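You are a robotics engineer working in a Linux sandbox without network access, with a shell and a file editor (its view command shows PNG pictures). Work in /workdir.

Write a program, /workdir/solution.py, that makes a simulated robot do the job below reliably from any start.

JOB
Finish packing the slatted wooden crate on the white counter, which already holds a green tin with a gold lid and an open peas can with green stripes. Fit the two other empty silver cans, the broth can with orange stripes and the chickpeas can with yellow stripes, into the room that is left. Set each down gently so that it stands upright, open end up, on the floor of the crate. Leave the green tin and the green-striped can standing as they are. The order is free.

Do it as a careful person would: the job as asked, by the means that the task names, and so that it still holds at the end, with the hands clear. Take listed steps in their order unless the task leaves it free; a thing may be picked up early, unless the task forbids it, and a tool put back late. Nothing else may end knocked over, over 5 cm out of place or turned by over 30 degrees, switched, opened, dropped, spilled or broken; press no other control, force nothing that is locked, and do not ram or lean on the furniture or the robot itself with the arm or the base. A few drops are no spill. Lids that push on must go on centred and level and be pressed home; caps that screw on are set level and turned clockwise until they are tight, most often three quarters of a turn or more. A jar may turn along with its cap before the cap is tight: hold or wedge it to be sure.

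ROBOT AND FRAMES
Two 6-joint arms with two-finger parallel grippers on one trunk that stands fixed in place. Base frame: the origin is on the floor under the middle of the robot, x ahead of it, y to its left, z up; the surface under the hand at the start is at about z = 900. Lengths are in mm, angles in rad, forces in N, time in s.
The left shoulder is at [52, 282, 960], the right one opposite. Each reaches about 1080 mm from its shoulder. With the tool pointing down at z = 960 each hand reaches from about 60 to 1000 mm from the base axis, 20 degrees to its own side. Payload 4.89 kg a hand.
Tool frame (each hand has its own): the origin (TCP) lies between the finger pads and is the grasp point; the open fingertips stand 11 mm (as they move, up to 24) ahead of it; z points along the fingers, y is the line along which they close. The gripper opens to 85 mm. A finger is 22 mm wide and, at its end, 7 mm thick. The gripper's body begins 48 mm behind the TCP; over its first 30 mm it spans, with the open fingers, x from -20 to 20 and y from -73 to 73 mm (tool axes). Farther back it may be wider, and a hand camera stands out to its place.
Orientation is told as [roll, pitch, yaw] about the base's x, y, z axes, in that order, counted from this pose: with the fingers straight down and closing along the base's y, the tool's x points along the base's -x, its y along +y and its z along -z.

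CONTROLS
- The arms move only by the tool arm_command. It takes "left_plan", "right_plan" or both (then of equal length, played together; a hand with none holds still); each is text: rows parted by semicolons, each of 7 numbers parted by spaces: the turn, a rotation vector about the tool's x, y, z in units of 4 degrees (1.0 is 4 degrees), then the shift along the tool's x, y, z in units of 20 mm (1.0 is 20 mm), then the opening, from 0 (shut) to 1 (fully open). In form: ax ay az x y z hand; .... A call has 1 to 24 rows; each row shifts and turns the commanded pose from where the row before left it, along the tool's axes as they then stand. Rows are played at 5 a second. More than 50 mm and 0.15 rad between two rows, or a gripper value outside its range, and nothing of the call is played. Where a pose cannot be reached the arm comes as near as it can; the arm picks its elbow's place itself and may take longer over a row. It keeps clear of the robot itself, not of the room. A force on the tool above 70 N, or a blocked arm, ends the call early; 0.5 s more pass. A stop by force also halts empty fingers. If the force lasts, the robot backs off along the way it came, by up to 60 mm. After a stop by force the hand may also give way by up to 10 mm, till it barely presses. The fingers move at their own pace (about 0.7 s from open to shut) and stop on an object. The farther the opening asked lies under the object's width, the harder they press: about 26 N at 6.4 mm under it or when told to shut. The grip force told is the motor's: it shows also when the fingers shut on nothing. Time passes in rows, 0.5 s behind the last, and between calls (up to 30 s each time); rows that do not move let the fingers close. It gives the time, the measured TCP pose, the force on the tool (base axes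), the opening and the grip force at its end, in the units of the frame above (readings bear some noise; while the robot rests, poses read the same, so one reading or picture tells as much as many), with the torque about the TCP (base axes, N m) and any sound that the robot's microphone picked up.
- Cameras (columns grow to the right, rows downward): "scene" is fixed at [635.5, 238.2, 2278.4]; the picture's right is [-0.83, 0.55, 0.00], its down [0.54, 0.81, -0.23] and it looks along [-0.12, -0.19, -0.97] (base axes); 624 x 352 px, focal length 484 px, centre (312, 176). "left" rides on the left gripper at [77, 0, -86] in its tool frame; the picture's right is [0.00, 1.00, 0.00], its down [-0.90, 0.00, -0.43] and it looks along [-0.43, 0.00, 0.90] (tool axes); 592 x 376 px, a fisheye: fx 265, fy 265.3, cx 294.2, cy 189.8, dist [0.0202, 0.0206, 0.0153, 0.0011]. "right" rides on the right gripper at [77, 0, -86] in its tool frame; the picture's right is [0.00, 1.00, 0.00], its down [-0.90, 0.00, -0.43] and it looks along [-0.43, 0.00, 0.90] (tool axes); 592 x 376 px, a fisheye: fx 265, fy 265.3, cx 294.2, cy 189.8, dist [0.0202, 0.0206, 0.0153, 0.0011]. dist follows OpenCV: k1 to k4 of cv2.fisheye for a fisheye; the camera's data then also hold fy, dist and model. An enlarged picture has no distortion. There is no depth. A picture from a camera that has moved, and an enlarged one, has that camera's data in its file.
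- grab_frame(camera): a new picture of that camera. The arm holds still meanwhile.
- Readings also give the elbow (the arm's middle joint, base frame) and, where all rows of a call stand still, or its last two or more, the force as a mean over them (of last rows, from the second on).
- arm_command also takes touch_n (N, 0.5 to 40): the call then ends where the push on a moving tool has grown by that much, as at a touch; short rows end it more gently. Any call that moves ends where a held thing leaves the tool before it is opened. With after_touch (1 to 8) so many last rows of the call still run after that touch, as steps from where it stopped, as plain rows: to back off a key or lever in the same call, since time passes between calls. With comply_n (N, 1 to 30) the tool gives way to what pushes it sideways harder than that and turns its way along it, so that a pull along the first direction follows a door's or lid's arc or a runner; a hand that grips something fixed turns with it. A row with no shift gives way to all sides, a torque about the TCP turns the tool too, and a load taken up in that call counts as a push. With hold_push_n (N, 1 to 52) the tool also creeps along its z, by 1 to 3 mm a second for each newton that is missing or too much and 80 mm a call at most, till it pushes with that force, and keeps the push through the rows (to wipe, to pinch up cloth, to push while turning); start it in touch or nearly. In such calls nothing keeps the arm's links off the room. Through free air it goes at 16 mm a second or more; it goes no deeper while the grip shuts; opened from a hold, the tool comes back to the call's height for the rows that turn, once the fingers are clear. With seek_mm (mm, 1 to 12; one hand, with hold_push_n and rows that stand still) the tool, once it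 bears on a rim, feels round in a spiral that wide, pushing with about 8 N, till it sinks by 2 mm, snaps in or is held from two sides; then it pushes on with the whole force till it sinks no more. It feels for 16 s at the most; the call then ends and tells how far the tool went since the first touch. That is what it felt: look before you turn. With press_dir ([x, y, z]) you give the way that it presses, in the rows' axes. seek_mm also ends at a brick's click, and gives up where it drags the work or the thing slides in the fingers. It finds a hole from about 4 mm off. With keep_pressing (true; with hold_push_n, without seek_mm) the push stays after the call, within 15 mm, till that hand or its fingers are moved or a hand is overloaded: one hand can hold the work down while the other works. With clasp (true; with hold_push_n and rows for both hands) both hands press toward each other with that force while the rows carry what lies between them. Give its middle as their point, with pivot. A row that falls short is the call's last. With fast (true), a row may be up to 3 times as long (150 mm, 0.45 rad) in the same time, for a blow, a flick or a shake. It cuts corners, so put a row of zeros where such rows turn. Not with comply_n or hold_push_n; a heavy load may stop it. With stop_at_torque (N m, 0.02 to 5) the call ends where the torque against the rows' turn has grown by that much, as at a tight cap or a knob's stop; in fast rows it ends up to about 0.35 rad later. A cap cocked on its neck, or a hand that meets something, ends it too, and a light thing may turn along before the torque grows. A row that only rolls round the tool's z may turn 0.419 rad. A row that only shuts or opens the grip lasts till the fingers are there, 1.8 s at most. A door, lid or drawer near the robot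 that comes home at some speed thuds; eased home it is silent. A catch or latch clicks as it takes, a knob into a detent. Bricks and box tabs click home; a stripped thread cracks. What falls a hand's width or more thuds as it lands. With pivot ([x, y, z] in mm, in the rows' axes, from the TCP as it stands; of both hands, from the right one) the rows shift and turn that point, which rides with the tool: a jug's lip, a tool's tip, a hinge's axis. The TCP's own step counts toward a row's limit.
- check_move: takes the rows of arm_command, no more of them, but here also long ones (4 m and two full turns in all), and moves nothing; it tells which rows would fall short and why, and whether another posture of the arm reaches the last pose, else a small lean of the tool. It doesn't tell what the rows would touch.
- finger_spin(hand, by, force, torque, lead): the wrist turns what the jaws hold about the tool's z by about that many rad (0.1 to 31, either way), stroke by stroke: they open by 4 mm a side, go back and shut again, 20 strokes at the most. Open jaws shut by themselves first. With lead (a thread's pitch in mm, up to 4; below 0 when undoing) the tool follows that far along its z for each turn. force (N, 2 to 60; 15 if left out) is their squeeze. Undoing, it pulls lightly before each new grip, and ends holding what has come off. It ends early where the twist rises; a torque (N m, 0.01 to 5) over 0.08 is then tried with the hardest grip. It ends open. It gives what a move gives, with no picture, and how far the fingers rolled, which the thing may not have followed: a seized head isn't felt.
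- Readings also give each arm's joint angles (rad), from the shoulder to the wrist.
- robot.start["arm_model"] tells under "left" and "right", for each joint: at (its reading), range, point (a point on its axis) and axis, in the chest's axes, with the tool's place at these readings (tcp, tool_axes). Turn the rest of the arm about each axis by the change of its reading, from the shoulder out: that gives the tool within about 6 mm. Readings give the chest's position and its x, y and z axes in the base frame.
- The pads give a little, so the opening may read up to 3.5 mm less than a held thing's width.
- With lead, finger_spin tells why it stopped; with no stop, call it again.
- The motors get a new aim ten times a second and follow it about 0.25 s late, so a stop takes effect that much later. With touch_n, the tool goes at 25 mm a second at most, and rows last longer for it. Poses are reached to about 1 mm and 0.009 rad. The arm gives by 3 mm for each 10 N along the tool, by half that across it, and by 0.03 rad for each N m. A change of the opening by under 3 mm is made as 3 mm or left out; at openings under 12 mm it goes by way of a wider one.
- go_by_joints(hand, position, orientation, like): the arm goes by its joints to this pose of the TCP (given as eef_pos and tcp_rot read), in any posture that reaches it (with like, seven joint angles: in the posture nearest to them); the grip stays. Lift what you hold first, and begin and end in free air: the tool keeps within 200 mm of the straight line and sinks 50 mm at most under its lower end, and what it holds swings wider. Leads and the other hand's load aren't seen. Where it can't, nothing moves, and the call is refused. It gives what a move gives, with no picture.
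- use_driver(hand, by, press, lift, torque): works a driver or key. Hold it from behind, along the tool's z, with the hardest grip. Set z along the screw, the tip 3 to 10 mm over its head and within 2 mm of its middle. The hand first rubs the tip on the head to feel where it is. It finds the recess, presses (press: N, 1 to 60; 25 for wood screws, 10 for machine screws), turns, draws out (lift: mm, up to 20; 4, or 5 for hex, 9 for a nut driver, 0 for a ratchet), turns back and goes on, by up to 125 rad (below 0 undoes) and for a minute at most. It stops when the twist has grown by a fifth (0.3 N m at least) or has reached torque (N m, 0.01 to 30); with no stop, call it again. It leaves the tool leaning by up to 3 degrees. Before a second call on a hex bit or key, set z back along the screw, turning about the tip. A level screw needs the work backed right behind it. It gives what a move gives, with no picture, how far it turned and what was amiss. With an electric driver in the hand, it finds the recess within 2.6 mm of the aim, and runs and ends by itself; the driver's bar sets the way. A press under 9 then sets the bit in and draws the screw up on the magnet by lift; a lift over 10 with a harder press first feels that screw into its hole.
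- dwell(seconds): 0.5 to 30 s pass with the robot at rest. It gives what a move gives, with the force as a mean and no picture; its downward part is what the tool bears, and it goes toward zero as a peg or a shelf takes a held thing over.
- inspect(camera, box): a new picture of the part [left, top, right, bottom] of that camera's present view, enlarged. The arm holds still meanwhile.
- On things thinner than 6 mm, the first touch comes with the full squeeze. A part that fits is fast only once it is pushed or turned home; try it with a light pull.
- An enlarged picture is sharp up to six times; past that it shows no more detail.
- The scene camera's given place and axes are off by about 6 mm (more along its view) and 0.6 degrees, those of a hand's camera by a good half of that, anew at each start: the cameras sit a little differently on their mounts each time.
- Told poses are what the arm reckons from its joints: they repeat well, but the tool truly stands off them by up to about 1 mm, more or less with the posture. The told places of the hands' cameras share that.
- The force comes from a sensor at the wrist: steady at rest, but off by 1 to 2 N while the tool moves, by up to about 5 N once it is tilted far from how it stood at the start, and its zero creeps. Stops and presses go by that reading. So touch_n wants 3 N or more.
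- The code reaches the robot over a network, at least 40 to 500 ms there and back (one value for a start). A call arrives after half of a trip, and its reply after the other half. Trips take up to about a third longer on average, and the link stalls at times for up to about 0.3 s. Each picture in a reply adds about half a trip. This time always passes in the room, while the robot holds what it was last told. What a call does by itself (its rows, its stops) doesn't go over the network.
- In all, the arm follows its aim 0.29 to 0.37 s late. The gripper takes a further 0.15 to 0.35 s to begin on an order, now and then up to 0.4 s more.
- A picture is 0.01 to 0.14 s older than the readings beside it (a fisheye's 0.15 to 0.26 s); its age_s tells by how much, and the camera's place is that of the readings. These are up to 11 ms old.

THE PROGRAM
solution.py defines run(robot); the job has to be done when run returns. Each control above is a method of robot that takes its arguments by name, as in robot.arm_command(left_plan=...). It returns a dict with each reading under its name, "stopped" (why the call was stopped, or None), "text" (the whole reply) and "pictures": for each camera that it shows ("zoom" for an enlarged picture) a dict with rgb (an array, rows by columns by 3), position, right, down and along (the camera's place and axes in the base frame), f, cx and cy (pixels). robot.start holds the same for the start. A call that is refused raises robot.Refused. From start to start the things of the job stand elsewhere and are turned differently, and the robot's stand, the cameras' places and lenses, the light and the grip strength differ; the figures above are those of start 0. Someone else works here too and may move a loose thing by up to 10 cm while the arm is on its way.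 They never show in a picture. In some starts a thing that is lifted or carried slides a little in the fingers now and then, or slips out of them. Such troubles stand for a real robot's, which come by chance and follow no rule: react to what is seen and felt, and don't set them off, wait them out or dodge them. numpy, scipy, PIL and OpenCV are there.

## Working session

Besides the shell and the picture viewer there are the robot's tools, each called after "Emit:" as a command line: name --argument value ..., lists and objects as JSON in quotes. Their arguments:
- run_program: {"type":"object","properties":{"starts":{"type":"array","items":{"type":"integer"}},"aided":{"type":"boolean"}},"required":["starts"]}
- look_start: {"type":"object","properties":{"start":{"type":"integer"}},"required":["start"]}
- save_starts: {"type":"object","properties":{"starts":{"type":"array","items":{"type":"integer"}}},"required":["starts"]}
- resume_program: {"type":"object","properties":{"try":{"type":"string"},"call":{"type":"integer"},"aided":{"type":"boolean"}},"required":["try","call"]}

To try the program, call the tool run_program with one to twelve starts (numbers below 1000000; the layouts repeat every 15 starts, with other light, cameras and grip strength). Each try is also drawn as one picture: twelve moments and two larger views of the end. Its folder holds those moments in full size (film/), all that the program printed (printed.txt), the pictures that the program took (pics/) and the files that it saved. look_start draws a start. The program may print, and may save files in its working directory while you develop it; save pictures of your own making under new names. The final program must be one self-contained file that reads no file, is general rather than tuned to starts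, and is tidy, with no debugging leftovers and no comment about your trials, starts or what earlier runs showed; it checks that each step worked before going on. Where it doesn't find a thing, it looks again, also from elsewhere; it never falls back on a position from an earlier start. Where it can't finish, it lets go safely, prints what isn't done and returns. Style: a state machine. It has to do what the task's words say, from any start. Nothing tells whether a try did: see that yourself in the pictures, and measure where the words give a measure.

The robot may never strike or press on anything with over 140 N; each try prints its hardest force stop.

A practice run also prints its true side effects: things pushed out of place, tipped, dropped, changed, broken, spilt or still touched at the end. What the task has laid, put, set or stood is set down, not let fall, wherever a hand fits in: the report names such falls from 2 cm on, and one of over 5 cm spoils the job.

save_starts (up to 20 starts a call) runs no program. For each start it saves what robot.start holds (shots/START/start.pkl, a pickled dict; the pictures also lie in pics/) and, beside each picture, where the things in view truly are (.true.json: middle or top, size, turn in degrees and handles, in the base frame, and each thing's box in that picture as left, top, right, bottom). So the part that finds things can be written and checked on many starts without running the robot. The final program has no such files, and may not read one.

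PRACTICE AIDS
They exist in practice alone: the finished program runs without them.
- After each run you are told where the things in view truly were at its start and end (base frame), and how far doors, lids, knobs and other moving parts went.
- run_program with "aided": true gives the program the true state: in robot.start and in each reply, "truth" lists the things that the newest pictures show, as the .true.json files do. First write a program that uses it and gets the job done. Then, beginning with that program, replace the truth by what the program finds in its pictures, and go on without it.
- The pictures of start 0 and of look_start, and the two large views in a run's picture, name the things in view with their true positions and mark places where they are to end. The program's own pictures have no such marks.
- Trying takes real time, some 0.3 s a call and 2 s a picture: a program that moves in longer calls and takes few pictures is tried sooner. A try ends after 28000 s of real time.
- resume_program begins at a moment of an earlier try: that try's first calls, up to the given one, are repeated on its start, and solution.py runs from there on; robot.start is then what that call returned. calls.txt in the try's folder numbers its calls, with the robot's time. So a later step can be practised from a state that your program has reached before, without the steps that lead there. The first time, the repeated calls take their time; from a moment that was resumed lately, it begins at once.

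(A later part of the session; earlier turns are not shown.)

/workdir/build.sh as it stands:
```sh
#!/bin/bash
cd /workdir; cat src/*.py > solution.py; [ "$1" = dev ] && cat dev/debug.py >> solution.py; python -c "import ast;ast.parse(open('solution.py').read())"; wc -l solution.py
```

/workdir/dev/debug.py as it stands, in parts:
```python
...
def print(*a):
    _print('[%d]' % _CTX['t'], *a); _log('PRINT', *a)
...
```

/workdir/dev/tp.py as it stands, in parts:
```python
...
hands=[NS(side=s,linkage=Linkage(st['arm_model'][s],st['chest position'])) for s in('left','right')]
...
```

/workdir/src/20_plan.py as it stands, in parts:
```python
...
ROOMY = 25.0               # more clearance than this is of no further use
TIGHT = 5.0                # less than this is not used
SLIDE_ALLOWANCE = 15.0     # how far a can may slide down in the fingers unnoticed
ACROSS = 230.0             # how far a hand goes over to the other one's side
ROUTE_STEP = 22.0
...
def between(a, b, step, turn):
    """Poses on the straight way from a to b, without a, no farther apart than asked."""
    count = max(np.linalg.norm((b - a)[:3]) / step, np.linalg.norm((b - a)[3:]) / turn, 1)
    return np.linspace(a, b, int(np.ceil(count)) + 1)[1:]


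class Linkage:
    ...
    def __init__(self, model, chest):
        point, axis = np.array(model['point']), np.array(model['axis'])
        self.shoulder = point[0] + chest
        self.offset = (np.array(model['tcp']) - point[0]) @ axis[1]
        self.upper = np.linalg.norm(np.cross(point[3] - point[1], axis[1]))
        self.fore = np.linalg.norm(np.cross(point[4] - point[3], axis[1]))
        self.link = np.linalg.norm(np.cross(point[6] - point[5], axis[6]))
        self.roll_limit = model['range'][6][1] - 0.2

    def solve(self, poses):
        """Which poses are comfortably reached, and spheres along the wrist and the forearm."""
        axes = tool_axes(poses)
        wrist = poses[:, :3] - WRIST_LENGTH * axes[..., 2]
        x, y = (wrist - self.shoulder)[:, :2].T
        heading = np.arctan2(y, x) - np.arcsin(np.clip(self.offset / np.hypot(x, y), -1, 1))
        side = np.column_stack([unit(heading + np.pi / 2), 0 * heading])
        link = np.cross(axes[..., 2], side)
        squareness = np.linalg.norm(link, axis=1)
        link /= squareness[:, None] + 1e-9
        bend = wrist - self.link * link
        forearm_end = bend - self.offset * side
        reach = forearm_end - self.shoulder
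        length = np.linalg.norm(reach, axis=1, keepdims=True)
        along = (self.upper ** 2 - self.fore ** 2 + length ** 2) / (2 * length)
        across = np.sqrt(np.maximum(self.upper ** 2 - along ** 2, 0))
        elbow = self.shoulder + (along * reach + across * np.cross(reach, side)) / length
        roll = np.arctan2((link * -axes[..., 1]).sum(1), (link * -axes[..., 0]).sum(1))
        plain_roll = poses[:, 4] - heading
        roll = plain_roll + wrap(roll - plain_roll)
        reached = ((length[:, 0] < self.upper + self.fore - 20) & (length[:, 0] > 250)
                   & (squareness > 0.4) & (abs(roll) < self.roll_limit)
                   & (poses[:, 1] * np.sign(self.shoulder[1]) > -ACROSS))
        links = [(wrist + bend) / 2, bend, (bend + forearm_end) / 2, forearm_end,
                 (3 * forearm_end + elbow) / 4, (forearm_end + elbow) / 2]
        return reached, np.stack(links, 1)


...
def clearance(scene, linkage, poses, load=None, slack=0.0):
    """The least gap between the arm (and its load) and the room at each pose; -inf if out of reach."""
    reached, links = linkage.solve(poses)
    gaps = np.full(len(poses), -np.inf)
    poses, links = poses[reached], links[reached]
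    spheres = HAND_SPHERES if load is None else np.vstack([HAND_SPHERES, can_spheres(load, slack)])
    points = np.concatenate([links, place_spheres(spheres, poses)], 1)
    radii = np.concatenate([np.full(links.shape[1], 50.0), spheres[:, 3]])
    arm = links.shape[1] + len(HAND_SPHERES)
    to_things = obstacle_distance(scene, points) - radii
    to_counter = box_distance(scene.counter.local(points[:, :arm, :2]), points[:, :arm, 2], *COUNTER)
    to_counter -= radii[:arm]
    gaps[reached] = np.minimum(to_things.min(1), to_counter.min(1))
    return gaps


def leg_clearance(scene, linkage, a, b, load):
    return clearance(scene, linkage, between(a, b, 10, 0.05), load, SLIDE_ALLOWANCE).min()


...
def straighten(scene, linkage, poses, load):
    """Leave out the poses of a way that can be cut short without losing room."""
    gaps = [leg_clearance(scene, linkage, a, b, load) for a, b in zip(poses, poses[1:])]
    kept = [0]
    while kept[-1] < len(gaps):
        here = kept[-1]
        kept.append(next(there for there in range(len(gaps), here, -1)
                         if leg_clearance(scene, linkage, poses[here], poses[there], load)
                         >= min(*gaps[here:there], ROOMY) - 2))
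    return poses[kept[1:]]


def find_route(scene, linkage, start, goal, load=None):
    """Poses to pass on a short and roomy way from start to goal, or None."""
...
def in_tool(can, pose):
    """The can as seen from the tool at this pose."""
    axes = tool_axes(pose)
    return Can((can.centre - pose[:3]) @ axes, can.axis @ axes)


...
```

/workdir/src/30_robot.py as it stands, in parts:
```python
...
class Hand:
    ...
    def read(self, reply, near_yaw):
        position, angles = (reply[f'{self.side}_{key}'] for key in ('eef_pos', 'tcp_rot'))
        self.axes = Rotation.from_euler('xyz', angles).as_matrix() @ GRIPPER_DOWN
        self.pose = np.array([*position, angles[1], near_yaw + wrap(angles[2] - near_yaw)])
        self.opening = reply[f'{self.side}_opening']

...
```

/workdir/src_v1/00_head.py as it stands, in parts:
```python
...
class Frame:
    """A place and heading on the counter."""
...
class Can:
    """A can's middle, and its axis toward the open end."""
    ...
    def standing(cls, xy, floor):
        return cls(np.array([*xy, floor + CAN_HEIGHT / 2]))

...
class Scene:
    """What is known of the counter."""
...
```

```bash
cd /workdir && cat dev/lib.py dev/show.py dev/tp.py && cat src/10_vision.py && python3 dev/show.py 2 1 011_start64:14,15,16,17
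```

```text
import sys,pickle,glob,time
exec(''.join(open(f).read() for f in sorted(glob.glob('/workdir/src/[012]*.py'))))
np.set_printoptions(precision=1,suppress=True,linewidth=170)
AX=np.array([[0,1,0],[-.9026,0,-.4305],[-.4305,0,.9026]])
def mk(p,loaded=False):
    tool=np.array([p[k] for k in('right','down','along')]).T@AX
    return View(p,np.array(p['position'])-tool@[77,0,-85.3],tool,loaded)
def uniq(truth):
    o={}
    for t in truth:
        c=t.get('centre',t.get('top'))
        o[(t['name'],str(c))]=t
    return list(o.values())
from PIL import Image
def rec(run):
    R=pickle.load(open(glob.glob(f'/workdir/runs/{run}/rec.pkl')[0],'rb'))
    off={r['side']:r['off'] for r in R}
    for r in R: r['view']=View(r['pic'],r['tcp'],r['tool'],r['shut']).remount(off[r['side']])
    return R
def tcans(r): return [t for t in r['truth'] or [] if t['name']=='empty can']
def show(rs,cols=3,scale=1,dots=False,out='/workdir/t.png'):
    ims=[]
    for lab,r in rs:
        im=r['pic']['rgb'].copy(); v=r['view']
        for t in tcans(r) if dots else []:
            a=np.arange(0,6.28,.5); P=np.column_stack([t['centre'][:2]+36*unit(a),0*a+t['foot_top_z'][1]])
            for u in v.project(P): cv2.circle(im,(int(u[0]),int(u[1])),1,(0,255,0),-1)
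        im=cv2.resize(im,None,fx=scale,fy=scale,interpolation=cv2.INTER_AREA); cv2.putText(im,f"{lab} {r['side']} {r['state']}",(5,15),0,.5,(255,255,0)); ims.append(im)
    while len(ims)%cols: ims.append(0*im)
    Image.fromarray(np.vstack([np.hstack(ims[i:i+cols]) for i in range(0,len(ims),cols)])).save(out)
exec(open('/workdir/dev/lib.py').read())
# usage: show.py cols scale run:i,j,k ...
rs=[]
for a in sys.argv[3:]:
    run,ix=a.split(':'); R=rec(run); rs+=[(f'{run}:{i}',R[int(i)]) for i in ix.split(',')]
show(rs,int(sys.argv[1]),float(sys.argv[2]))
import sys,pickle,glob,time,json
exec(''.join(open(f).read() for f in sorted(glob.glob('src/[012]*.py'))))
np.set_printoptions(precision=2,suppress=True,linewidth=150)
class NS:
    def __init__(s,**k): s.__dict__.update(k)
st=pickle.load(open('shots/0/start.pkl','rb'))
hands=[NS(side=s,linkage=Linkage(st['arm_model'][s],st['chest position'])) for s in('left','right')]
LAY={0:((455,645),(660,41),(546,343),(668,-305)),1:((455,595),(660,11),(771,262),(615,-365)),2:((455,595),(596,-50),(638,298),(634,-310)),3:((505,645),(710,154),(894,357),(596,-136)),
4:((455,690),(859,50),(609,289),(635,-170)),5:((455,595),(660,73),(723,315),(760,-275)),6:((505,645),(710,119),(620,377),(812,-132)),7:((505,640),(710,-195),(697,127),(631,-444)),
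8:((505,695),(628,50),(566,349),(639,-197)),9:((455,595),(660,8),(491,161),(654,-336)),10:((505,595),(819,-50),(731,205),(706,-335)),11:((455,645),(660,47),(598,315),(728,-221)),
12:((455,690),(616,50),(516,372),(648,-286)),13:((405,645),(610,81),(722,358),(504,-165)),14:((505,645),(876,0),(757,278),(698,-249))}
def scene_of(k):
    r,c,a,b=[np.array(v,float) for v in LAY[k]]
    return Scene(Frame(r,0.),Frame(c,np.pi/2),c+(45,115),[Can.standing(c+(-50,120),912),Can.standing(a,900),Can.standing(b,900)])
if __name__=='__main__':
  for k in [int(a) for a in sys.argv[1:]] or LAY:
    sc=scene_of(k)
    for can in sc.loose:
        t=time.time(); m=choose_move(sc,hands,can); t=time.time()-t
        if m is None: print(k,'NONE'); continue
        rest=sc.without(can); load=in_tool(can,m.grip); L=m.hand.linkage; w=m.drop.way
        r=find_route(rest,L,raised(m.grip,HOVER),w[-1],load)
        print(k,m.hand.side,'grip',m.grip[3:],'gap %.0f'%way_clearance(rest,L,m.grip[None],raised(m.grip,HOVER)[None],np.array([99.]))[0],'drop',(w[0,:2]-sc.crate.origin).round(),'yaw %.2f'%w[0,4],'slant',(w[2,:2]-w[0,:2]).round(),'gap %.0f'%m.drop.gap,'legs',len(r),'rgap %.0f'%min(leg_clearance(rest,L,a,b,load) for a,b in zip([raised(m.grip,HOVER),*r],r)),'t %.1f'%t)
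        sc=rest; sc.cans.append(Can.standing(m.drop.place,912))


# ---------------------------------------------------------------------------------------------
# Vision
# ---------------------------------------------------------------------------------------------

# What the gripper hides of its camera's picture, empty and with a can, as pixel polygons.
GRIPPER_OUTLINE = np.array([
    (15, 376), (75, 280), (130, 278), (168, 218), (212, 218), (222, 265), (205, 335), (383, 335),
    (366, 265), (376, 218), (420, 218), (458, 278), (513, 280), (573, 376)])
LOAD_OUTLINE = np.array([(150, 376), (175, 215), (235, 60), (353, 60), (413, 215), (438, 376)])
# The edges of one open finger's pad that its camera sees, from end to end in the tool frame.
PAD_EDGES = np.array([
    [(10.6, 45.0, 9), (10.6, 45.0, -23)], [(10.6, 49.7, 10), (10.6, 49.7, -23)],
    [(10.6, 45.0, -24.8), (10.6, 49.7, -24.8)], [(10.6, 45.0, 10.7), (10.6, 49.7, 10.7)],
    [(8.6, 42.6, 10.7), (-8.6, 42.6, 10.7)], [(-10.6, 42.6, 9), (-10.6, 42.6, -21)]])
CRATE_SCORE, TIN_SCORE, RIM_SCORE, CLOSE_RIM_SCORE, HELD_SCORE = 0.5, 0.25, 0.36, 0.36, 0.35
EDGE_CONTRAST = 0.03       # change of log brightness a pixel that counts as half an edge


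class Grid:
    """Level sample points; rows run along x and columns along y."""

    def __init__(self, low, high, step):
        self.low, self.step = np.array(low, float), step
        axes = [np.arange(a, b, step, dtype=np.float32) for a, b in zip(low, high)]
        self.xy = np.stack(np.meshgrid(*axes, indexing='ij'), -1)

    @classmethod
    def around(cls, centre, reach, step):
        return cls(centre[:2] - reach, centre[:2] + reach, step)

    def at(self, z):
        return np.dstack([self.xy, np.full(self.xy.shape[:2], z, np.float32)])

    def peak(self, score):
        cell = np.unravel_index(np.argmax(score), score.shape)
        return self.xy[cell].astype(float), float(score[cell])


class View:
    """One picture of a hand camera, with the means to look up points of the room in it."""

    def __init__(self, picture, tcp, tool, loaded=False):
        self.picture, self.tcp, self.tool = picture, tcp, tool
        self.rgb = picture['rgb'].astype(np.float32)
        self.position = np.array(picture['position'], float)
        self.axes = np.array([picture[k] for k in ('right', 'down', 'along')], float)
        self.tone = cv2.GaussianBlur(np.log(self.rgb + 25), (0, 0), 0.8)
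        rows, columns = np.indices(self.rgb.shape[:2])
        mask = (np.hypot(columns - picture['cx'], rows - picture['cy']) < 1.09 * picture['f'])
        mask = mask.astype(np.float32)
        mask[:2], mask[-2:] = 0, 0
        for outline in (GRIPPER_OUTLINE, LOAD_OUTLINE)[:1 + loaded]:
            cv2.fillPoly(mask, [outline.astype(np.int32)], 0)
        self.mask = mask

    def remount(self, offset):
        """Correct the told place of the camera by an offset in the tool frame."""
        self.position = self.picture['position'] + self.tool @ offset
        return self

    def project(self, points):
        p = self.picture
        a, b, c = np.moveaxis((points - self.position) @ self.axes.T, -1, 0)
        off_axis = np.hypot(a, b) + 1e-9
        angle = np.arctan2(off_axis, c)
        scale = angle * np.polyval([*p['dist'][::-1], 1], angle ** 2) / off_axis
        return np.stack([p['cx'] + p['f'] * a * scale, p['cy'] + p['fy'] * b * scale], -1)

    def sample(self, image, pixels):
        return cv2.remap(image, pixels.astype(np.float32), None, cv2.INTER_LINEAR)

    def flat(self, grid, z, image):
        """The image as it would lie on the level z, and how much each cell counts."""
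        points = grid.at(z)
        pixels = self.project(points)
        steepness = (self.position[2] - z) / np.linalg.norm(points - self.position, axis=-1)
        return self.sample(image, pixels), self.sample(self.mask, pixels) * steepness ** 2

    def whiteness(self):
        darkest, brightest = self.rgb.min(-1), self.rgb.max(-1)
        pale = np.clip((darkest / (brightest + 1) - 0.6) / 0.15, 0, 1)
        return pale * np.clip((brightest - 40) / 30, 0, 1)


def edge_field(tone, contrast):
    """A colour image's edges as complex numbers of twice their angle, 1 long at the most."""
    slope = np.gradient(tone, axis=0) + 1j * np.gradient(tone, axis=1)
    return (slope ** 2).sum(-1) / ((abs(slope) ** 2).sum(-1) + 3 * contrast ** 2)


def follow_edges(view, edges, points, tangents):
    """How well the picture's edges follow outlines in the room; points are (..., along one, 3)."""
    pixels = view.project(points)
    run = (view.project(points + tangents) - pixels) @ [1j, 1]
    found = ndimage.map_coordinates(edges, [pixels[..., 1], pixels[..., 0]], order=1)
    return -(found * (run.conj() / abs(run)) ** 2).real.mean(-1)


def shifted_scores(view, edges, points, tangents, shifts):
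    """How well the edges follow an outline in the tool frame, for each shift of it."""
    moved = view.tcp + (points + shifts[:, None]) @ view.tool.T
    return follow_edges(view, edges, moved, tangents @ view.tool.T)


def camera_offset(views):
    """Where a hand's camera truly sits, from how it shows the open fingers."""
    first, last = np.vstack([PAD_EDGES, PAD_EDGES * [1, -1, 1]]).transpose(1, 0, 2)
    points = np.linspace(first, last, 10).reshape(-1, 3)
    tangents = np.tile((last - first) / 30, (10, 1))
    edges = np.mean([edge_field(view.tone, 2 * EDGE_CONTRAST) for view in views], 0)
    view, offset = views[0].remount(np.zeros(3)), np.zeros(3)
    for count, step in ((12, 1.2), (4, 0.3)):
        offsets = offset + step * (np.indices([2 * count + 1] * 3).reshape(3, -1).T - count)
        offset = offsets[np.argmax(shifted_scores(view, edges, points, tangents, -offsets))]
    return offset


def white_map(views, grid, z):
    """The share of the views that show the white counter through each cell of the level z."""
    maps = [view.flat(grid, z, view.whiteness()) for view in views]
    weight = sum(w for _, w in maps)
    return sum(m * w for m, w in maps) / (weight + 1e-3), weight > 0.05


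def edge_map(views, grid, z):
    """Edges on the level z as complex numbers of twice their angle, summed over the views."""
    edges, weights = 0, 0
    for view in views:
        tone, weight = view.flat(grid, z, view.tone)
        pixel_size = np.linalg.norm(grid.at(z) - view.position, axis=-1) / view.picture['f']
        edges = edges + weight * edge_field(tone, EDGE_CONTRAST * grid.step / pixel_size)
        weights = weights + weight
    return edges, weights


def correlate(image, offsets, values, step):
    """For every cell, the mean of the image at these offsets from it, times the values."""
    cells = np.round(offsets / step).astype(int)
    half = abs(cells).max(0)
    kernel = np.zeros(2 * half + 1, np.float32)
    np.add.at(kernel, tuple((cells + half).T), values / len(cells))
    return cv2.filter2D(image.astype(np.float32), -1, kernel, borderType=cv2.BORDER_CONSTANT)


def match_outline(edges, weights, offsets, normals, step):
    """For every cell, how well the edges follow an outline that stands there (1 at the best)."""
    along = (correlate(edges.real, offsets, np.cos(2 * normals), step)
             + correlate(edges.imag, offsets, np.sin(2 * normals), step))
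    return along / (correlate(weights, offsets, 1.0, step) + 0.25)


def circle_scores(views, grid, radius, z):
    angles = np.linspace(0, 2 * np.pi, 180, endpoint=False)
    return match_outline(*edge_map(views, grid, z), radius * unit(angles), angles, grid.step)


def find_circles(views, grid, radius, z, least, where=True):
    """Level circles of this size and height as (centre, score), the clearest first."""
    score = circle_scores(views, grid, radius, z) * where
    circles = []
    while score.max() > least:
        circles.append(grid.peak(score))
        score[np.linalg.norm(grid.xy - circles[-1][0], axis=-1) < 1.7 * radius] = 0
    return circles


def rectangle(half, angle, spacing=2.0):
    """Points round a turned rectangle, and the angles of their normals."""
    points, normals = [], []
    for side in range(4):
        out, reach = half[side % 2], half[1 - side % 2]
        normal = angle + side * np.pi / 2
        run = np.arange(-reach, reach, spacing)[:, None]
        points.append(out * unit(normal) + run * unit(normal + np.pi / 2))
        normals.append(np.full(len(run), normal))
    return np.vstack(points), np.concatenate(normals)


def find_crate(views, grid, angles):
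    """The crate's frame (x along its length) and the score of the match, from its top rim."""
    edges, weights = edge_map(views, grid, CRATE_SLAT_Z)
    white, seen = white_map(views, grid, CRATE_SLAT_Z)
    wood = (0.5 - white) * seen
    best = None, -np.inf
    for angle in angles:
        rims = [rectangle(half, angle) for half in (CRATE_OUTER, CRATE_INNER)]
        offsets, normals = (np.concatenate(part) for part in zip(*rims))
        within, beyond = (rectangle(CRATE_OUTER + gap, angle)[0] for gap in (-8, 12))
        score = (match_outline(edges, weights, offsets, normals, grid.step)
                 + 0.5 * correlate(wood, within, 1.0, grid.step)
                 - 0.5 * correlate(wood, beyond, 1.0, grid.step))
        centre, value = grid.peak(score)
        if value > best[1]:
            best = Frame(centre, angle), value
    return best


def sharpest_rise(places, values):
    """Where along a line the values step up the most, and by how much."""
    low, cell, span = places.min(), 2.0, 12
    bins = ((places - low) / cell).astype(int)
    total, count = (np.convolve(np.bincount(bins, w), np.ones(span), 'valid') for w in (values, None))
    mean = np.where(count > 0.2 * count.max(), total / np.maximum(count, 1), np.nan)
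    rise = np.nan_to_num(mean[span:] - mean[:-span])
    return low + cell * (np.argmax(rise) + span), rise.max()


def find_counter(views):
    """The frame at the counter's front left corner (x to the wall), or None."""
    grid = Grid((250, -500), (800, 1000), 4.0)
    white, seen = white_map(views, grid, COUNTER_Z)
    xy, white = grid.xy[seen], white[seen]
    ahead = abs(xy[:, 1]) < 400
    fronts = [(*sharpest_rise(xy[ahead] @ unit(angle), white[ahead]), angle)
              for angle in np.radians(np.arange(-15, 15.1, 0.5))]
    front, front_rise, angle = max(fronts, key=lambda fit: fit[1])
    local = Frame(np.zeros(2), angle).local(xy)
    strip = (abs(local[:, 0] - front - 130) < 120) & (local[:, 1] > 250)
    end, end_rise = sharpest_rise(-local[strip, 1], white[strip])
    if min(front_rise, end_rise) < 0.4:
        return None
    return Frame(Frame(np.zeros(2), angle).base([front, -end]), angle)


def counter_grid(counter, step):
    corners = counter.base([(x, y) for x in (-60, 630) for y in (-1500, 50)])
    return Grid(corners.min(0), corners.max(0), step)


def locate_crate(views, counter):
    """Search for the crate roughly and then finely; None where nothing looks like it."""
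    crate, _ = find_crate(views, counter_grid(counter, 4.0), np.radians(np.arange(0, 180, 3)))
    crate, score = find_crate(views, Grid.around(crate.origin, 235, 1.5),
                              crate.angle + np.radians(np.arange(-2, 2.1, 0.5)))
    return crate if score > CRATE_SCORE else None


def read_scene(views, counter):
    """The crate, the tin and the standing cans; None if the crate or the tin is not seen."""
    crate = locate_crate(views, counter)
    if crate is None:
        return None
    scene = Scene(counter, crate)

    grid = Grid.around(crate.origin, 215, 1.0)
    nearest = sorted(views, key=lambda view: np.linalg.norm(view.position[:2] - crate.origin))[:2]
    tins = find_circles(nearest, grid, TIN_RADIUS, CRATE_FLOOR_Z + TIN_HEIGHT, TIN_SCORE,
                        scene.in_crate(grid.xy, -TIN_RADIUS))
    if not tins:
        return None
    scene.tin = tins[0][0]

    beside_tin = np.linalg.norm(grid.xy - scene.tin, axis=-1) > 75
    rims = find_circles(nearest, grid, RIM_RADIUS, CRATE_FLOOR_Z + CAN_HEIGHT, RIM_SCORE,
                        scene.in_crate(grid.xy, -CAN_RADIUS) & beside_tin)
    scene.cans = [Can.standing(xy, CRATE_FLOOR_Z) for xy, _ in rims[:CANS_IN_ALL]]

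    grid = counter_grid(counter, 2.5)
    outside = scene.on_worktop(grid.xy, -5) & ~scene.in_crate(grid.xy, CAN_RADIUS - 12)
    rims = find_circles(views, grid, RIM_RADIUS, COUNTER_Z + CAN_HEIGHT, RIM_SCORE, outside)
    scene.cans += [Can.standing(xy, COUNTER_Z) for xy, _ in rims[:CANS_IN_ALL - len(scene.cans)]]
    return scene


def find_standing_can(view, can, reach):
    """The standing can within this reach of where it was thought to be, or None."""
    for step in (2.0, 0.6):
        grid = Grid.around(can.centre, reach + RIM_RADIUS + 6, step)
        near = np.linalg.norm(grid.xy - can.centre[:2], axis=-1) < reach
        xy, score = grid.peak(circle_scores([view], grid, RIM_RADIUS, can.mouth[2]) * near)
        if step > 1 and score < CLOSE_RIM_SCORE:
            return None
        can, reach = Can(np.array([*xy, can.centre[2]])), 4
    return can


def ring(axis, count):
    """Directions all round an axis."""
    across = np.cross(axis, np.eye(3)[np.argmin(abs(axis))])
    across /= np.linalg.norm(across)
    return unit(np.arange(count) * 2 * np.pi / count) @ [across, np.cross(axis, across)]


def find_held_can(view, load):
    """Where the can sits in the fingers, from its rim; None if the rim is not seen.

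    A can slides along its axis far more readily than across it, and the search leans that way.
    """
    steps = np.mgrid[-12:13, -4:5:2, -8:41].reshape(3, -1).T
    shifts = steps @ [np.cross([0, 1, 0], load.axis), [0, 1, 0], -load.axis]
    outward = ring(load.axis, 64)
    scores = shifted_scores(view, edge_field(view.tone, EDGE_CONTRAST), load.mouth + RIM_RADIUS * outward,
                            np.cross(load.axis, outward), shifts)
    best = np.argmax(scores - abs(steps) @ [0.008, 0.008, 0.0015])
    return Can(load.centre + shifts[best], load.axis) if scores[best] > HELD_SCORE else None
```

View /workdir/t.png

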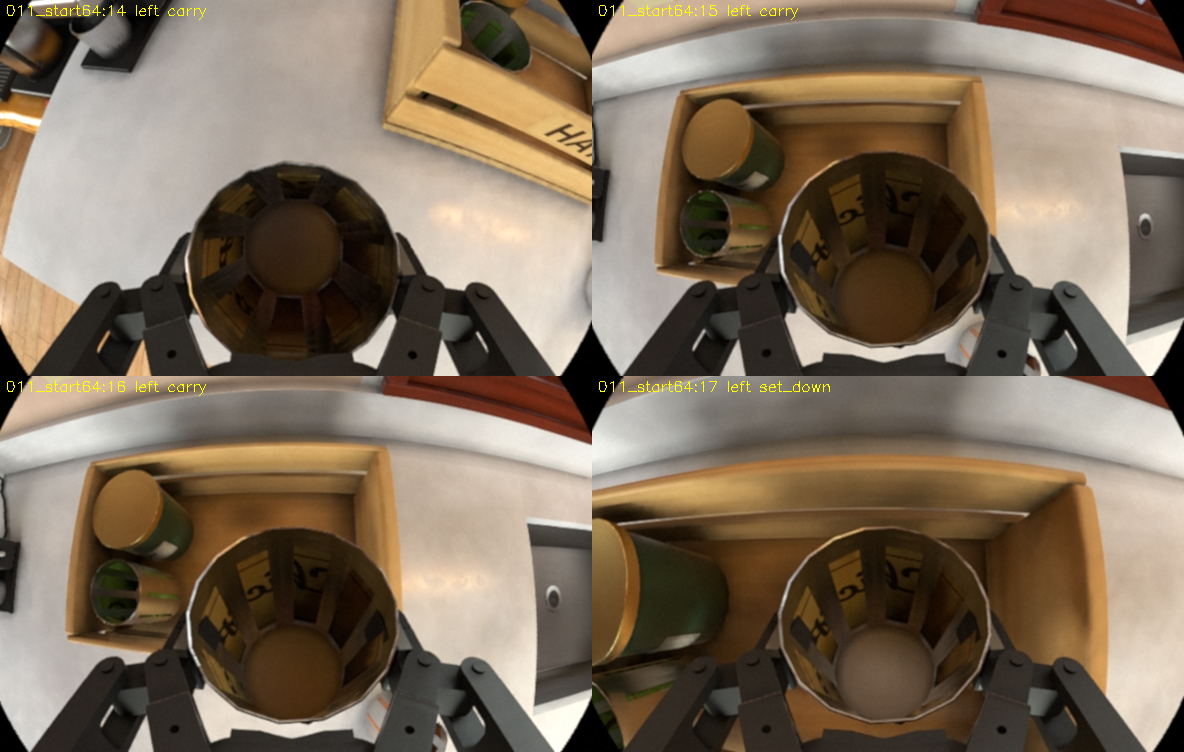

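```bash
cd /workdir && cat > dev/t7.py <<'E'
exec(open('dev/tp.py').read().split("if __name__")[0])
sc=Scene(Frame(np.array([456.,686]),0.),Frame(np.array([857.5,46.5]),np.pi/2),np.array([898.5,163.5]),[Can.standing((806.5,170.5),912),Can.standing((633.5,-174),900)])
L=hands[0].linkage
a=np.array([610.2,288.7,1047.6,.604,-2.889]); b=np.array([794.15,-29,1157.64,.6,-np.pi])
load=in_tool(Can.standing((609.6,288.8),900),np.array([609.6,288.8,985.64,.6,-2.88])); print(load)
P=between(a,b,10,.05); print(clearance(sc,L,P,load,15))
print(clearance(sc,L,P,None,15))
r=find_route(sc,L,a,b,load); print(r)
for p,q in zip([a,*r],r): print(leg_clearance(sc,L,p,q,load))
E
python3 dev/t7.py
```

```text
Can(centre=array([-17.3 ,   0.  ,  25.29]), axis=array([ 0.56,  0.  , -0.83]))
[  -inf  97.64  90.52  83.84  77.68  72.18  67.26  61.9   57.1   52.36  47.62  42.88  38.14  33.4   28.67  23.93  19.2   14.47   9.73   5.     0.27
  -4.45  -9.18 -10.   -10.   -10.   -10.   -10.   -10.    -8.39  -5.57  -2.76   0.06   2.89   5.7    8.53  11.39  14.9   19.02]
[  -inf 101.79  97.58  93.55  89.64  85.87  82.25  78.82  75.58  72.56  69.8   67.31  65.14  63.31  61.84  60.76  60.1   59.85  59.94  59.43  59.34
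  59.69  60.45  61.63  63.19  65.11  67.37  69.93  67.21  64.38  61.56  58.74  55.92  53.1   50.28  47.46  44.64  41.82  39.  ]
[[ 794.15  -29.   1157.64    0.6    -3.14]]
-inf
```

```bash
cd /workdir && python3 - <<'E'
import re
p='src/20_plan.py'; s=open(p).read()
s=s.replace("self.roll_limit = model['range'][6][1] - 0.2","self.roll_limit = model['range'][6][1] - 0.15")
s=s.replace('''"""Which poses are comfortably reached, and spheres along the wrist and the forearm."""''','''"""Each pose's margin to the arm's limits, scaled like a gap, and points along the links."""''')
old=s[s.index("        reached = ((length[:, 0] <"):s.index("        links = [(wrist + bend)")]
new='''        margin = np.min([4 * (self.upper + self.fore - 15 - length[:, 0]), 4 * (length[:, 0] - 245),
                         400 * (squareness - 0.35), 400 * (self.roll_limit - abs(roll)),
                         poses[:, 1] * np.sign(self.shoulder[1]) + ACROSS], 0)
'''
s=s.replace(old,new).replace("return reached, np.stack(links, 1)","return margin, np.stack(links, 1)")
s=s.replace('''    """The least gap between the arm (and its load) and the room at each pose; -inf if out of reach."""
    reached, links = linkage.solve(poses)
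    gaps = np.full(len(poses), -np.inf)
''','''    """At each pose, the least gap of the arm and its load to the room and to the arm's limits."""
    gaps, links = linkage.solve(poses)
    reached = gaps > 0
''')
s=s.replace("gaps[reached] = np.minimum(to_things.min(1), to_counter.min(1))","gaps[reached] = np.min([gaps[reached], to_things.min(1), to_counter.min(1)], 0)")
s=s.replace("ACROSS = 230.0 ","ACROSS = 250.0 ")
old=s[s.index("        kept.append(next(there"):s.index("    return poses[kept[1:]]")]
new='''        shortcuts = (there for there in range(len(gaps), here + 1, -1)
                     if leg_clearance(scene, linkage, poses[here], poses[there], load)
                     >= np.clip(min(gaps[here:there]) - 2, TIGHT, ROOMY - 2))
        kept.append(next(shortcuts, here + 1))
'''
s=s.replace(old,new)
open(p,'w').write(s)
E
python3 dev/t7.py | tail -8; python3 dev/tp.py; cat > dev/moved.py <<'E'
import sys,glob,pickle,numpy as np
for d in sorted(glob.glob(f'/workdir/runs/{sys.argv[1]}_*')):
    try: R=pickle.load(open(d+'/rec.pkl','rb'))
    except: continue
    seen={}; 
    out=[]
    for i,r in enumerate(R):
        if r['state'] in('grasp',): break
        for t in r['truth'] or []:
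            c=t.get('centre',t.get('top'))
            if c is None: continue
            L=seen.setdefault(t['name'],[])
            if not any(np.linalg.norm(np.array(c)-q)<4 for q in L):
                L.append(np.array(c)); 
                if i>5: out.append((i,t['name'],c))
    print(d[-12:],len(seen.get('empty can',[])),out)
E
python3 dev/moved.py 010; python3 dev/moved.py 011
```

```text
[ 17.23  20.32  23.26  26.06  28.72  31.26  33.66  35.95  38.11  40.15  42.08  42.88  38.14  33.4   28.67  23.93  19.2   14.47   9.73   5.     0.27
  -4.45  -9.18 -10.   -10.   -10.   -10.   -10.   -10.    -8.39  -5.57  -2.76   0.06   2.89   5.7    8.53  11.39  14.9   19.02]
[17.23 20.32 23.26 26.06 28.72 31.26 33.66 35.95 38.11 40.15 42.08 43.9  45.62 47.23 48.74 50.16 51.48 52.71 53.85 54.9  55.88 56.77 57.58 58.32
 58.99 59.58 60.11 60.57 60.96 61.29 61.56 58.74 55.92 53.1  50.28 47.46 44.64 41.82 39.  ]
[[ 676.2    90.7  1157.6     0.6    -2.89]
 [ 794.15  -29.   1157.64    0.6    -3.14]]
20.32625147761884
16.971999638981085
0 left grip [0.   1.05] gap 44 drop [0. 6.] yaw 1.05 slant [0. 0.] gap 25 legs 3 rgap 23 t 2.4
0 right grip [ 0.   -1.31] gap 58 drop [   0. -102.] yaw -1.31 slant [0. 0.] gap 25 legs 2 rgap 23 t 0.4
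1 left grip [-0.4  -1.05] gap 32 drop [  14. -102.] yaw -1.05 slant [0. 0.] gap 24 legs 4 rgap 24 t 8.5
1 right grip [0.   1.05] gap 64 drop [0. 6.] yaw 1.05 slant [0. 0.] gap 25 legs 2 rgap 24 t 0.4
2 left grip [0.   1.05] gap 64 drop [0. 6.] yaw 1.05 slant [0. 0.] gap 25 legs 2 rgap 30 t 2.4
2 right grip [0.   1.05] gap 29 drop [   0. -102.] yaw -1.31 slant [0. 0.] gap 25 legs 3 rgap 24 t 0.2
3 left grip [ 0.4  -2.36] gap 20 drop [14.  6.] yaw -2.36 slant [0. 0.] gap 25 legs 4 rgap 18 t 11.9
3 left grip [ 0.   -1.05] gap 37 drop [   0. -102.] yaw -1.31 slant [0. 0.] gap 25 legs 3 rgap 21 t 0.2
4 left grip [ 0.6  -2.62] gap 69 drop [ 40. -76.] yaw -3.14 slant [-104.   -0.] gap 12 legs 2 rgap 19 t 2.4
4 right grip [0.5  2.88] gap 67 drop [-14.  -8.] yaw 2.88 slant [-44.  12.] gap 12 legs 2 rgap 12 t 0.8
5 left grip [-0.25 -1.31] gap 22 drop [   0. -102.] yaw -1.57 slant [0. 0.] gap 24 legs 4 rgap 23 t 5.6
5 right grip [ 0.25 -2.36] gap 27 drop [0. 6.] yaw -1.57 slant [0. 0.] gap 25 legs 2 rgap 24 t 0.8
6 left grip [ 0.   -1.31] gap 50 drop [   0. -102.] yaw -1.31 slant [0. 0.] gap 25 legs 3 rgap 23 t 2.3
6 right grip [ 0.4  -2.09] gap 34 drop [14.  6.] yaw -2.09 slant [0. 0.] gap 25 legs 3 rgap 24 t 0.9
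7 right grip [0.   1.05] gap 21 drop [0. 6.] yaw 1.05 slant [0. 0.] gap 25 legs 2 rgap 25 t 2.2
7 right grip [0.   1.31] gap 39 drop [   0. -102.] yaw -1.31 slant [0. 0.] gap 25 legs 3 rgap 23 t 0.2
8 left grip [0.   1.05] gap 27 drop [0. 6.] yaw 1.05 slant [0. 0.] gap 25 legs 3 rgap 24 t 2.8
8 right grip [0.   1.31] gap 31 drop [   0. -102.] yaw -1.31 slant [0. 0.] gap 25 legs 3 rgap 22 t 0.2
9 left grip [0. 0.] gap 35 drop [0. 6.] yaw 1.05 slant [0. 0.] gap 25 legs 3 rgap 21 t 2.3
9 right grip [ 0.   -1.31] gap 60 drop [   0. -102.] yaw -1.31 slant [0. 0.] gap 25 legs 2 rgap 23 t 0.3
10 left grip [0.5  2.36] gap 30 drop [ 27. -89.] yaw 2.36 slant [-59.  59.] gap 21 legs 3 rgap 28 t 6.0
10 right grip [0.25 2.62] gap 27 drop [-40. -22.] yaw 3.14 slant [0. 0.] gap 21 legs 3 rgap 24 t 0.5
11 left grip [ 0.   -1.31] gap 53 drop [   0. -102.] yaw -1.31 slant [0. 0.] gap 25 legs 3 rgap 21 t 2.6
11 right grip [ 0.25 -1.83] gap 29 drop [0. 6.] yaw -1.57 slant [0. 0.] gap 25 legs 4 rgap 21 t 0.9
12 left grip [0.   1.05] gap 53 drop [0. 6.] yaw 1.05 slant [0. 0.] gap 25 legs 2 rgap 24 t 2.7
12 right grip [ 0.   -1.31] gap 52 drop [   0. -102.] yaw -1.31 slant [0. 0.] gap 25 legs 2 rgap 23 t 0.3
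13 left grip [-0.25 -0.52] gap 26 drop [   0. -102.] yaw -1.57 slant [0. 0.] gap 24 legs 4 rgap 26 t 6.2
13 right grip [0.   1.05] gap 35 drop [0. 6.] yaw 1.05 slant [0. 0.] gap 25 legs 3 rgap 20 t 0.3
14 left grip [-0.6  -0.79] gap 62 drop [ 40. -89.] yaw -0.79 slant [-107.  107.] gap 16 legs 2 rgap 17 t 4.7
14 right grip [0.5  2.88] gap 42 drop [-14.  -8.] yaw 2.88 slant [-44.  12.] gap 17 legs 3 rgap 21 t 1.3
/010_start45 3 [(12, 'tea drawer', [673.0, 315.0, 754.0]), (12, 'dosing cup', [800.0, 545.0, 939.0]), (12, 'grinder switch', [870.0, 484.0, 954.0]), (12, 'coffee grinder', [830.0, 545.0, 988.0])]
/010_start46 3 [(12, 'cutlery top drawer', [674.0, -235.0, 754.0])]
/010_start47 3 [(12, 'cutlery top drawer', [674.0, -235.0, 754.0])]
/010_start48 3 [(6, 'grinder switch', [920.0, 484.0, 954.0]), (6, 'coffee grinder', [880.0, 545.0, 988.0]), (6, 'dosing cup', [850.0, 545.0, 939.0]), (6, 'tea drawer', [723.0, 315.0, 754.0]), (12, 'cutlery top drawer', [724.0, -185.0, 754.0])]
/010_start49 3 [(6, 'slatted crate', [859.0, 50.0, 970.0]), (9, 'left cafe curtain', [1051.0, -312.0, 1347.0]), (12, 'tea drawer', [673.0, 365.0, 754.0]), (12, 'grinder switch', [870.0, 534.0, 954.0]), (12, 'dosing cup', [800.0, 595.0, 939.0]), (12, 'coffee grinder', [830.0, 595.0, 988.0])]
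/010_start50 3 [(6, 'grinder switch', [870.0, 434.0, 954.0]), (12, 'cutlery top drawer', [674.0, -235.0, 754.0]), (12, 'left sink window crank', [1078.0, -544.0, 1155.0]), (12, 'left cafe curtain', [1051.0, -412.0, 1347.0])]
/010_start51 3 [(6, 'grinder switch', [920.0, 484.0, 954.0]), (12, 'dosing cup', [850.0, 545.0, 939.0]), (12, 'tea drawer', [723.0, 315.0, 754.0]), (12, 'coffee grinder', [880.0, 545.0, 988.0])]
/010_start52 3 [(6, 'cutlery top drawer', [724.0, -185.0, 754.0]), (9, 'left cafe curtain', [1101.0, -363.0, 1347.0])]
/011_start53 3 [(12, 'tea drawer', [723.0, 365.0, 754.0]), (12, 'dosing cup', [850.0, 595.0, 939.0]), (12, 'grinder switch', [920.0, 534.0, 954.0]), (12, 'coffee grinder', [880.0, 595.0, 988.0])]
/011_start54 3 [(12, 'tea drawer', [673.0, 265.0, 754.0])]
/011_start55 3 [(9, 'cutlery top drawer', [724.0, -235.0, 754.0])]
/011_start56 3 [(12, 'cutlery top drawer', [674.0, -185.0, 754.0])]
/011_start57 3 [(12, 'tea drawer', [673.0, 365.0, 754.0]), (12, 'dosing cup', [800.0, 595.0, 939.0]), (12, 'grinder switch', [870.0, 534.0, 954.0]), (12, 'coffee grinder', [830.0, 595.0, 988.0])]
/011_start58 3 [(12, 'cutlery top drawer', [624.0, -185.0, 754.0])]
/011_start59 3 [(6, 'tin lid', [921.0, 115.0, 1024.0]), (6, 'slatted crate', [876.0, 0.0, 970.0]), (9, 'left cafe curtain', [1101.0, -363.0, 1347.0]), (12, 'cutlery top drawer', [724.0, -185.0, 754.0])]
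/011_start60 3 [(12, 'tea drawer', [673.0, 315.0, 754.0]), (12, 'dosing cup', [800.0, 545.0, 939.0]), (12, 'grinder switch', [870.0, 484.0, 954.0]), (12, 'coffee grinder', [830.0, 545.0, 988.0])]
/011_start61 3 [(12, 'cutlery top drawer', [674.0, -235.0, 754.0])]
/011_start62 3 [(12, 'cutlery top drawer', [674.0, -235.0, 754.0])]
/011_start63 3 [(6, 'grinder switch', [920.0, 484.0, 954.0]), (6, 'coffee grinder', [880.0, 545.0, 988.0]), (6, 'dosing cup', [850.0, 545.0, 939.0]), (6, 'tea drawer', [723.0, 315.0, 754.0]), (12, 'cutlery top drawer', [724.0, -185.0, 754.0])]
/011_start64 3 [(6, 'slatted crate', [859.0, 50.0, 970.0]), (9, 'left cafe curtain', [1051.0, -312.0, 1347.0]), (12, 'tea drawer', [673.0, 365.0, 754.0]), (12, 'grinder switch', [870.0, 534.0, 954.0]), (12, 'dosing cup', [800.0, 595.0, 939.0]), (12, 'coffee grinder', [830.0, 595.0, 988.0])]
```

```bash
cd /workdir && ./build.sh dev; cat dev/sumlog.py
```

```text
1161 solution.py
import sys,re,glob
for f in sorted(glob.glob(f'/workdir/runs/{sys.argv[1]}*/log.txt')):
    L=open(f).read().splitlines(); out=[]
    for l in L:
        if l.startswith('  move'): m=re.match(r'  move (\w+) \[(.*?)\] gap (\S+)',l); g=m[2].split(); out.append(f'{m[1][0]} p{g[3]} y{g[4]} gap{m[3]}')
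        elif l.startswith('  load') and 'centre' in l: out.append('load'+re.sub(r'\s+','',re.search(r'\[(.*?)\]',l)[1]))
        elif l.startswith('PRINT') and 'Both' not in l: out.append('!!'+l[6:])
        elif 'stopped' in l and 'TEXT' not in l and '14 rows' not in l: out.append('STOP '+l[2:140])
        elif 'stopped' in l and 'TEXT' not in l: out.append('touch'+re.search(r'f \[.*, (.*?)\]',l)[1])
    print(f.split('/')[3],' | '.join(out))
```

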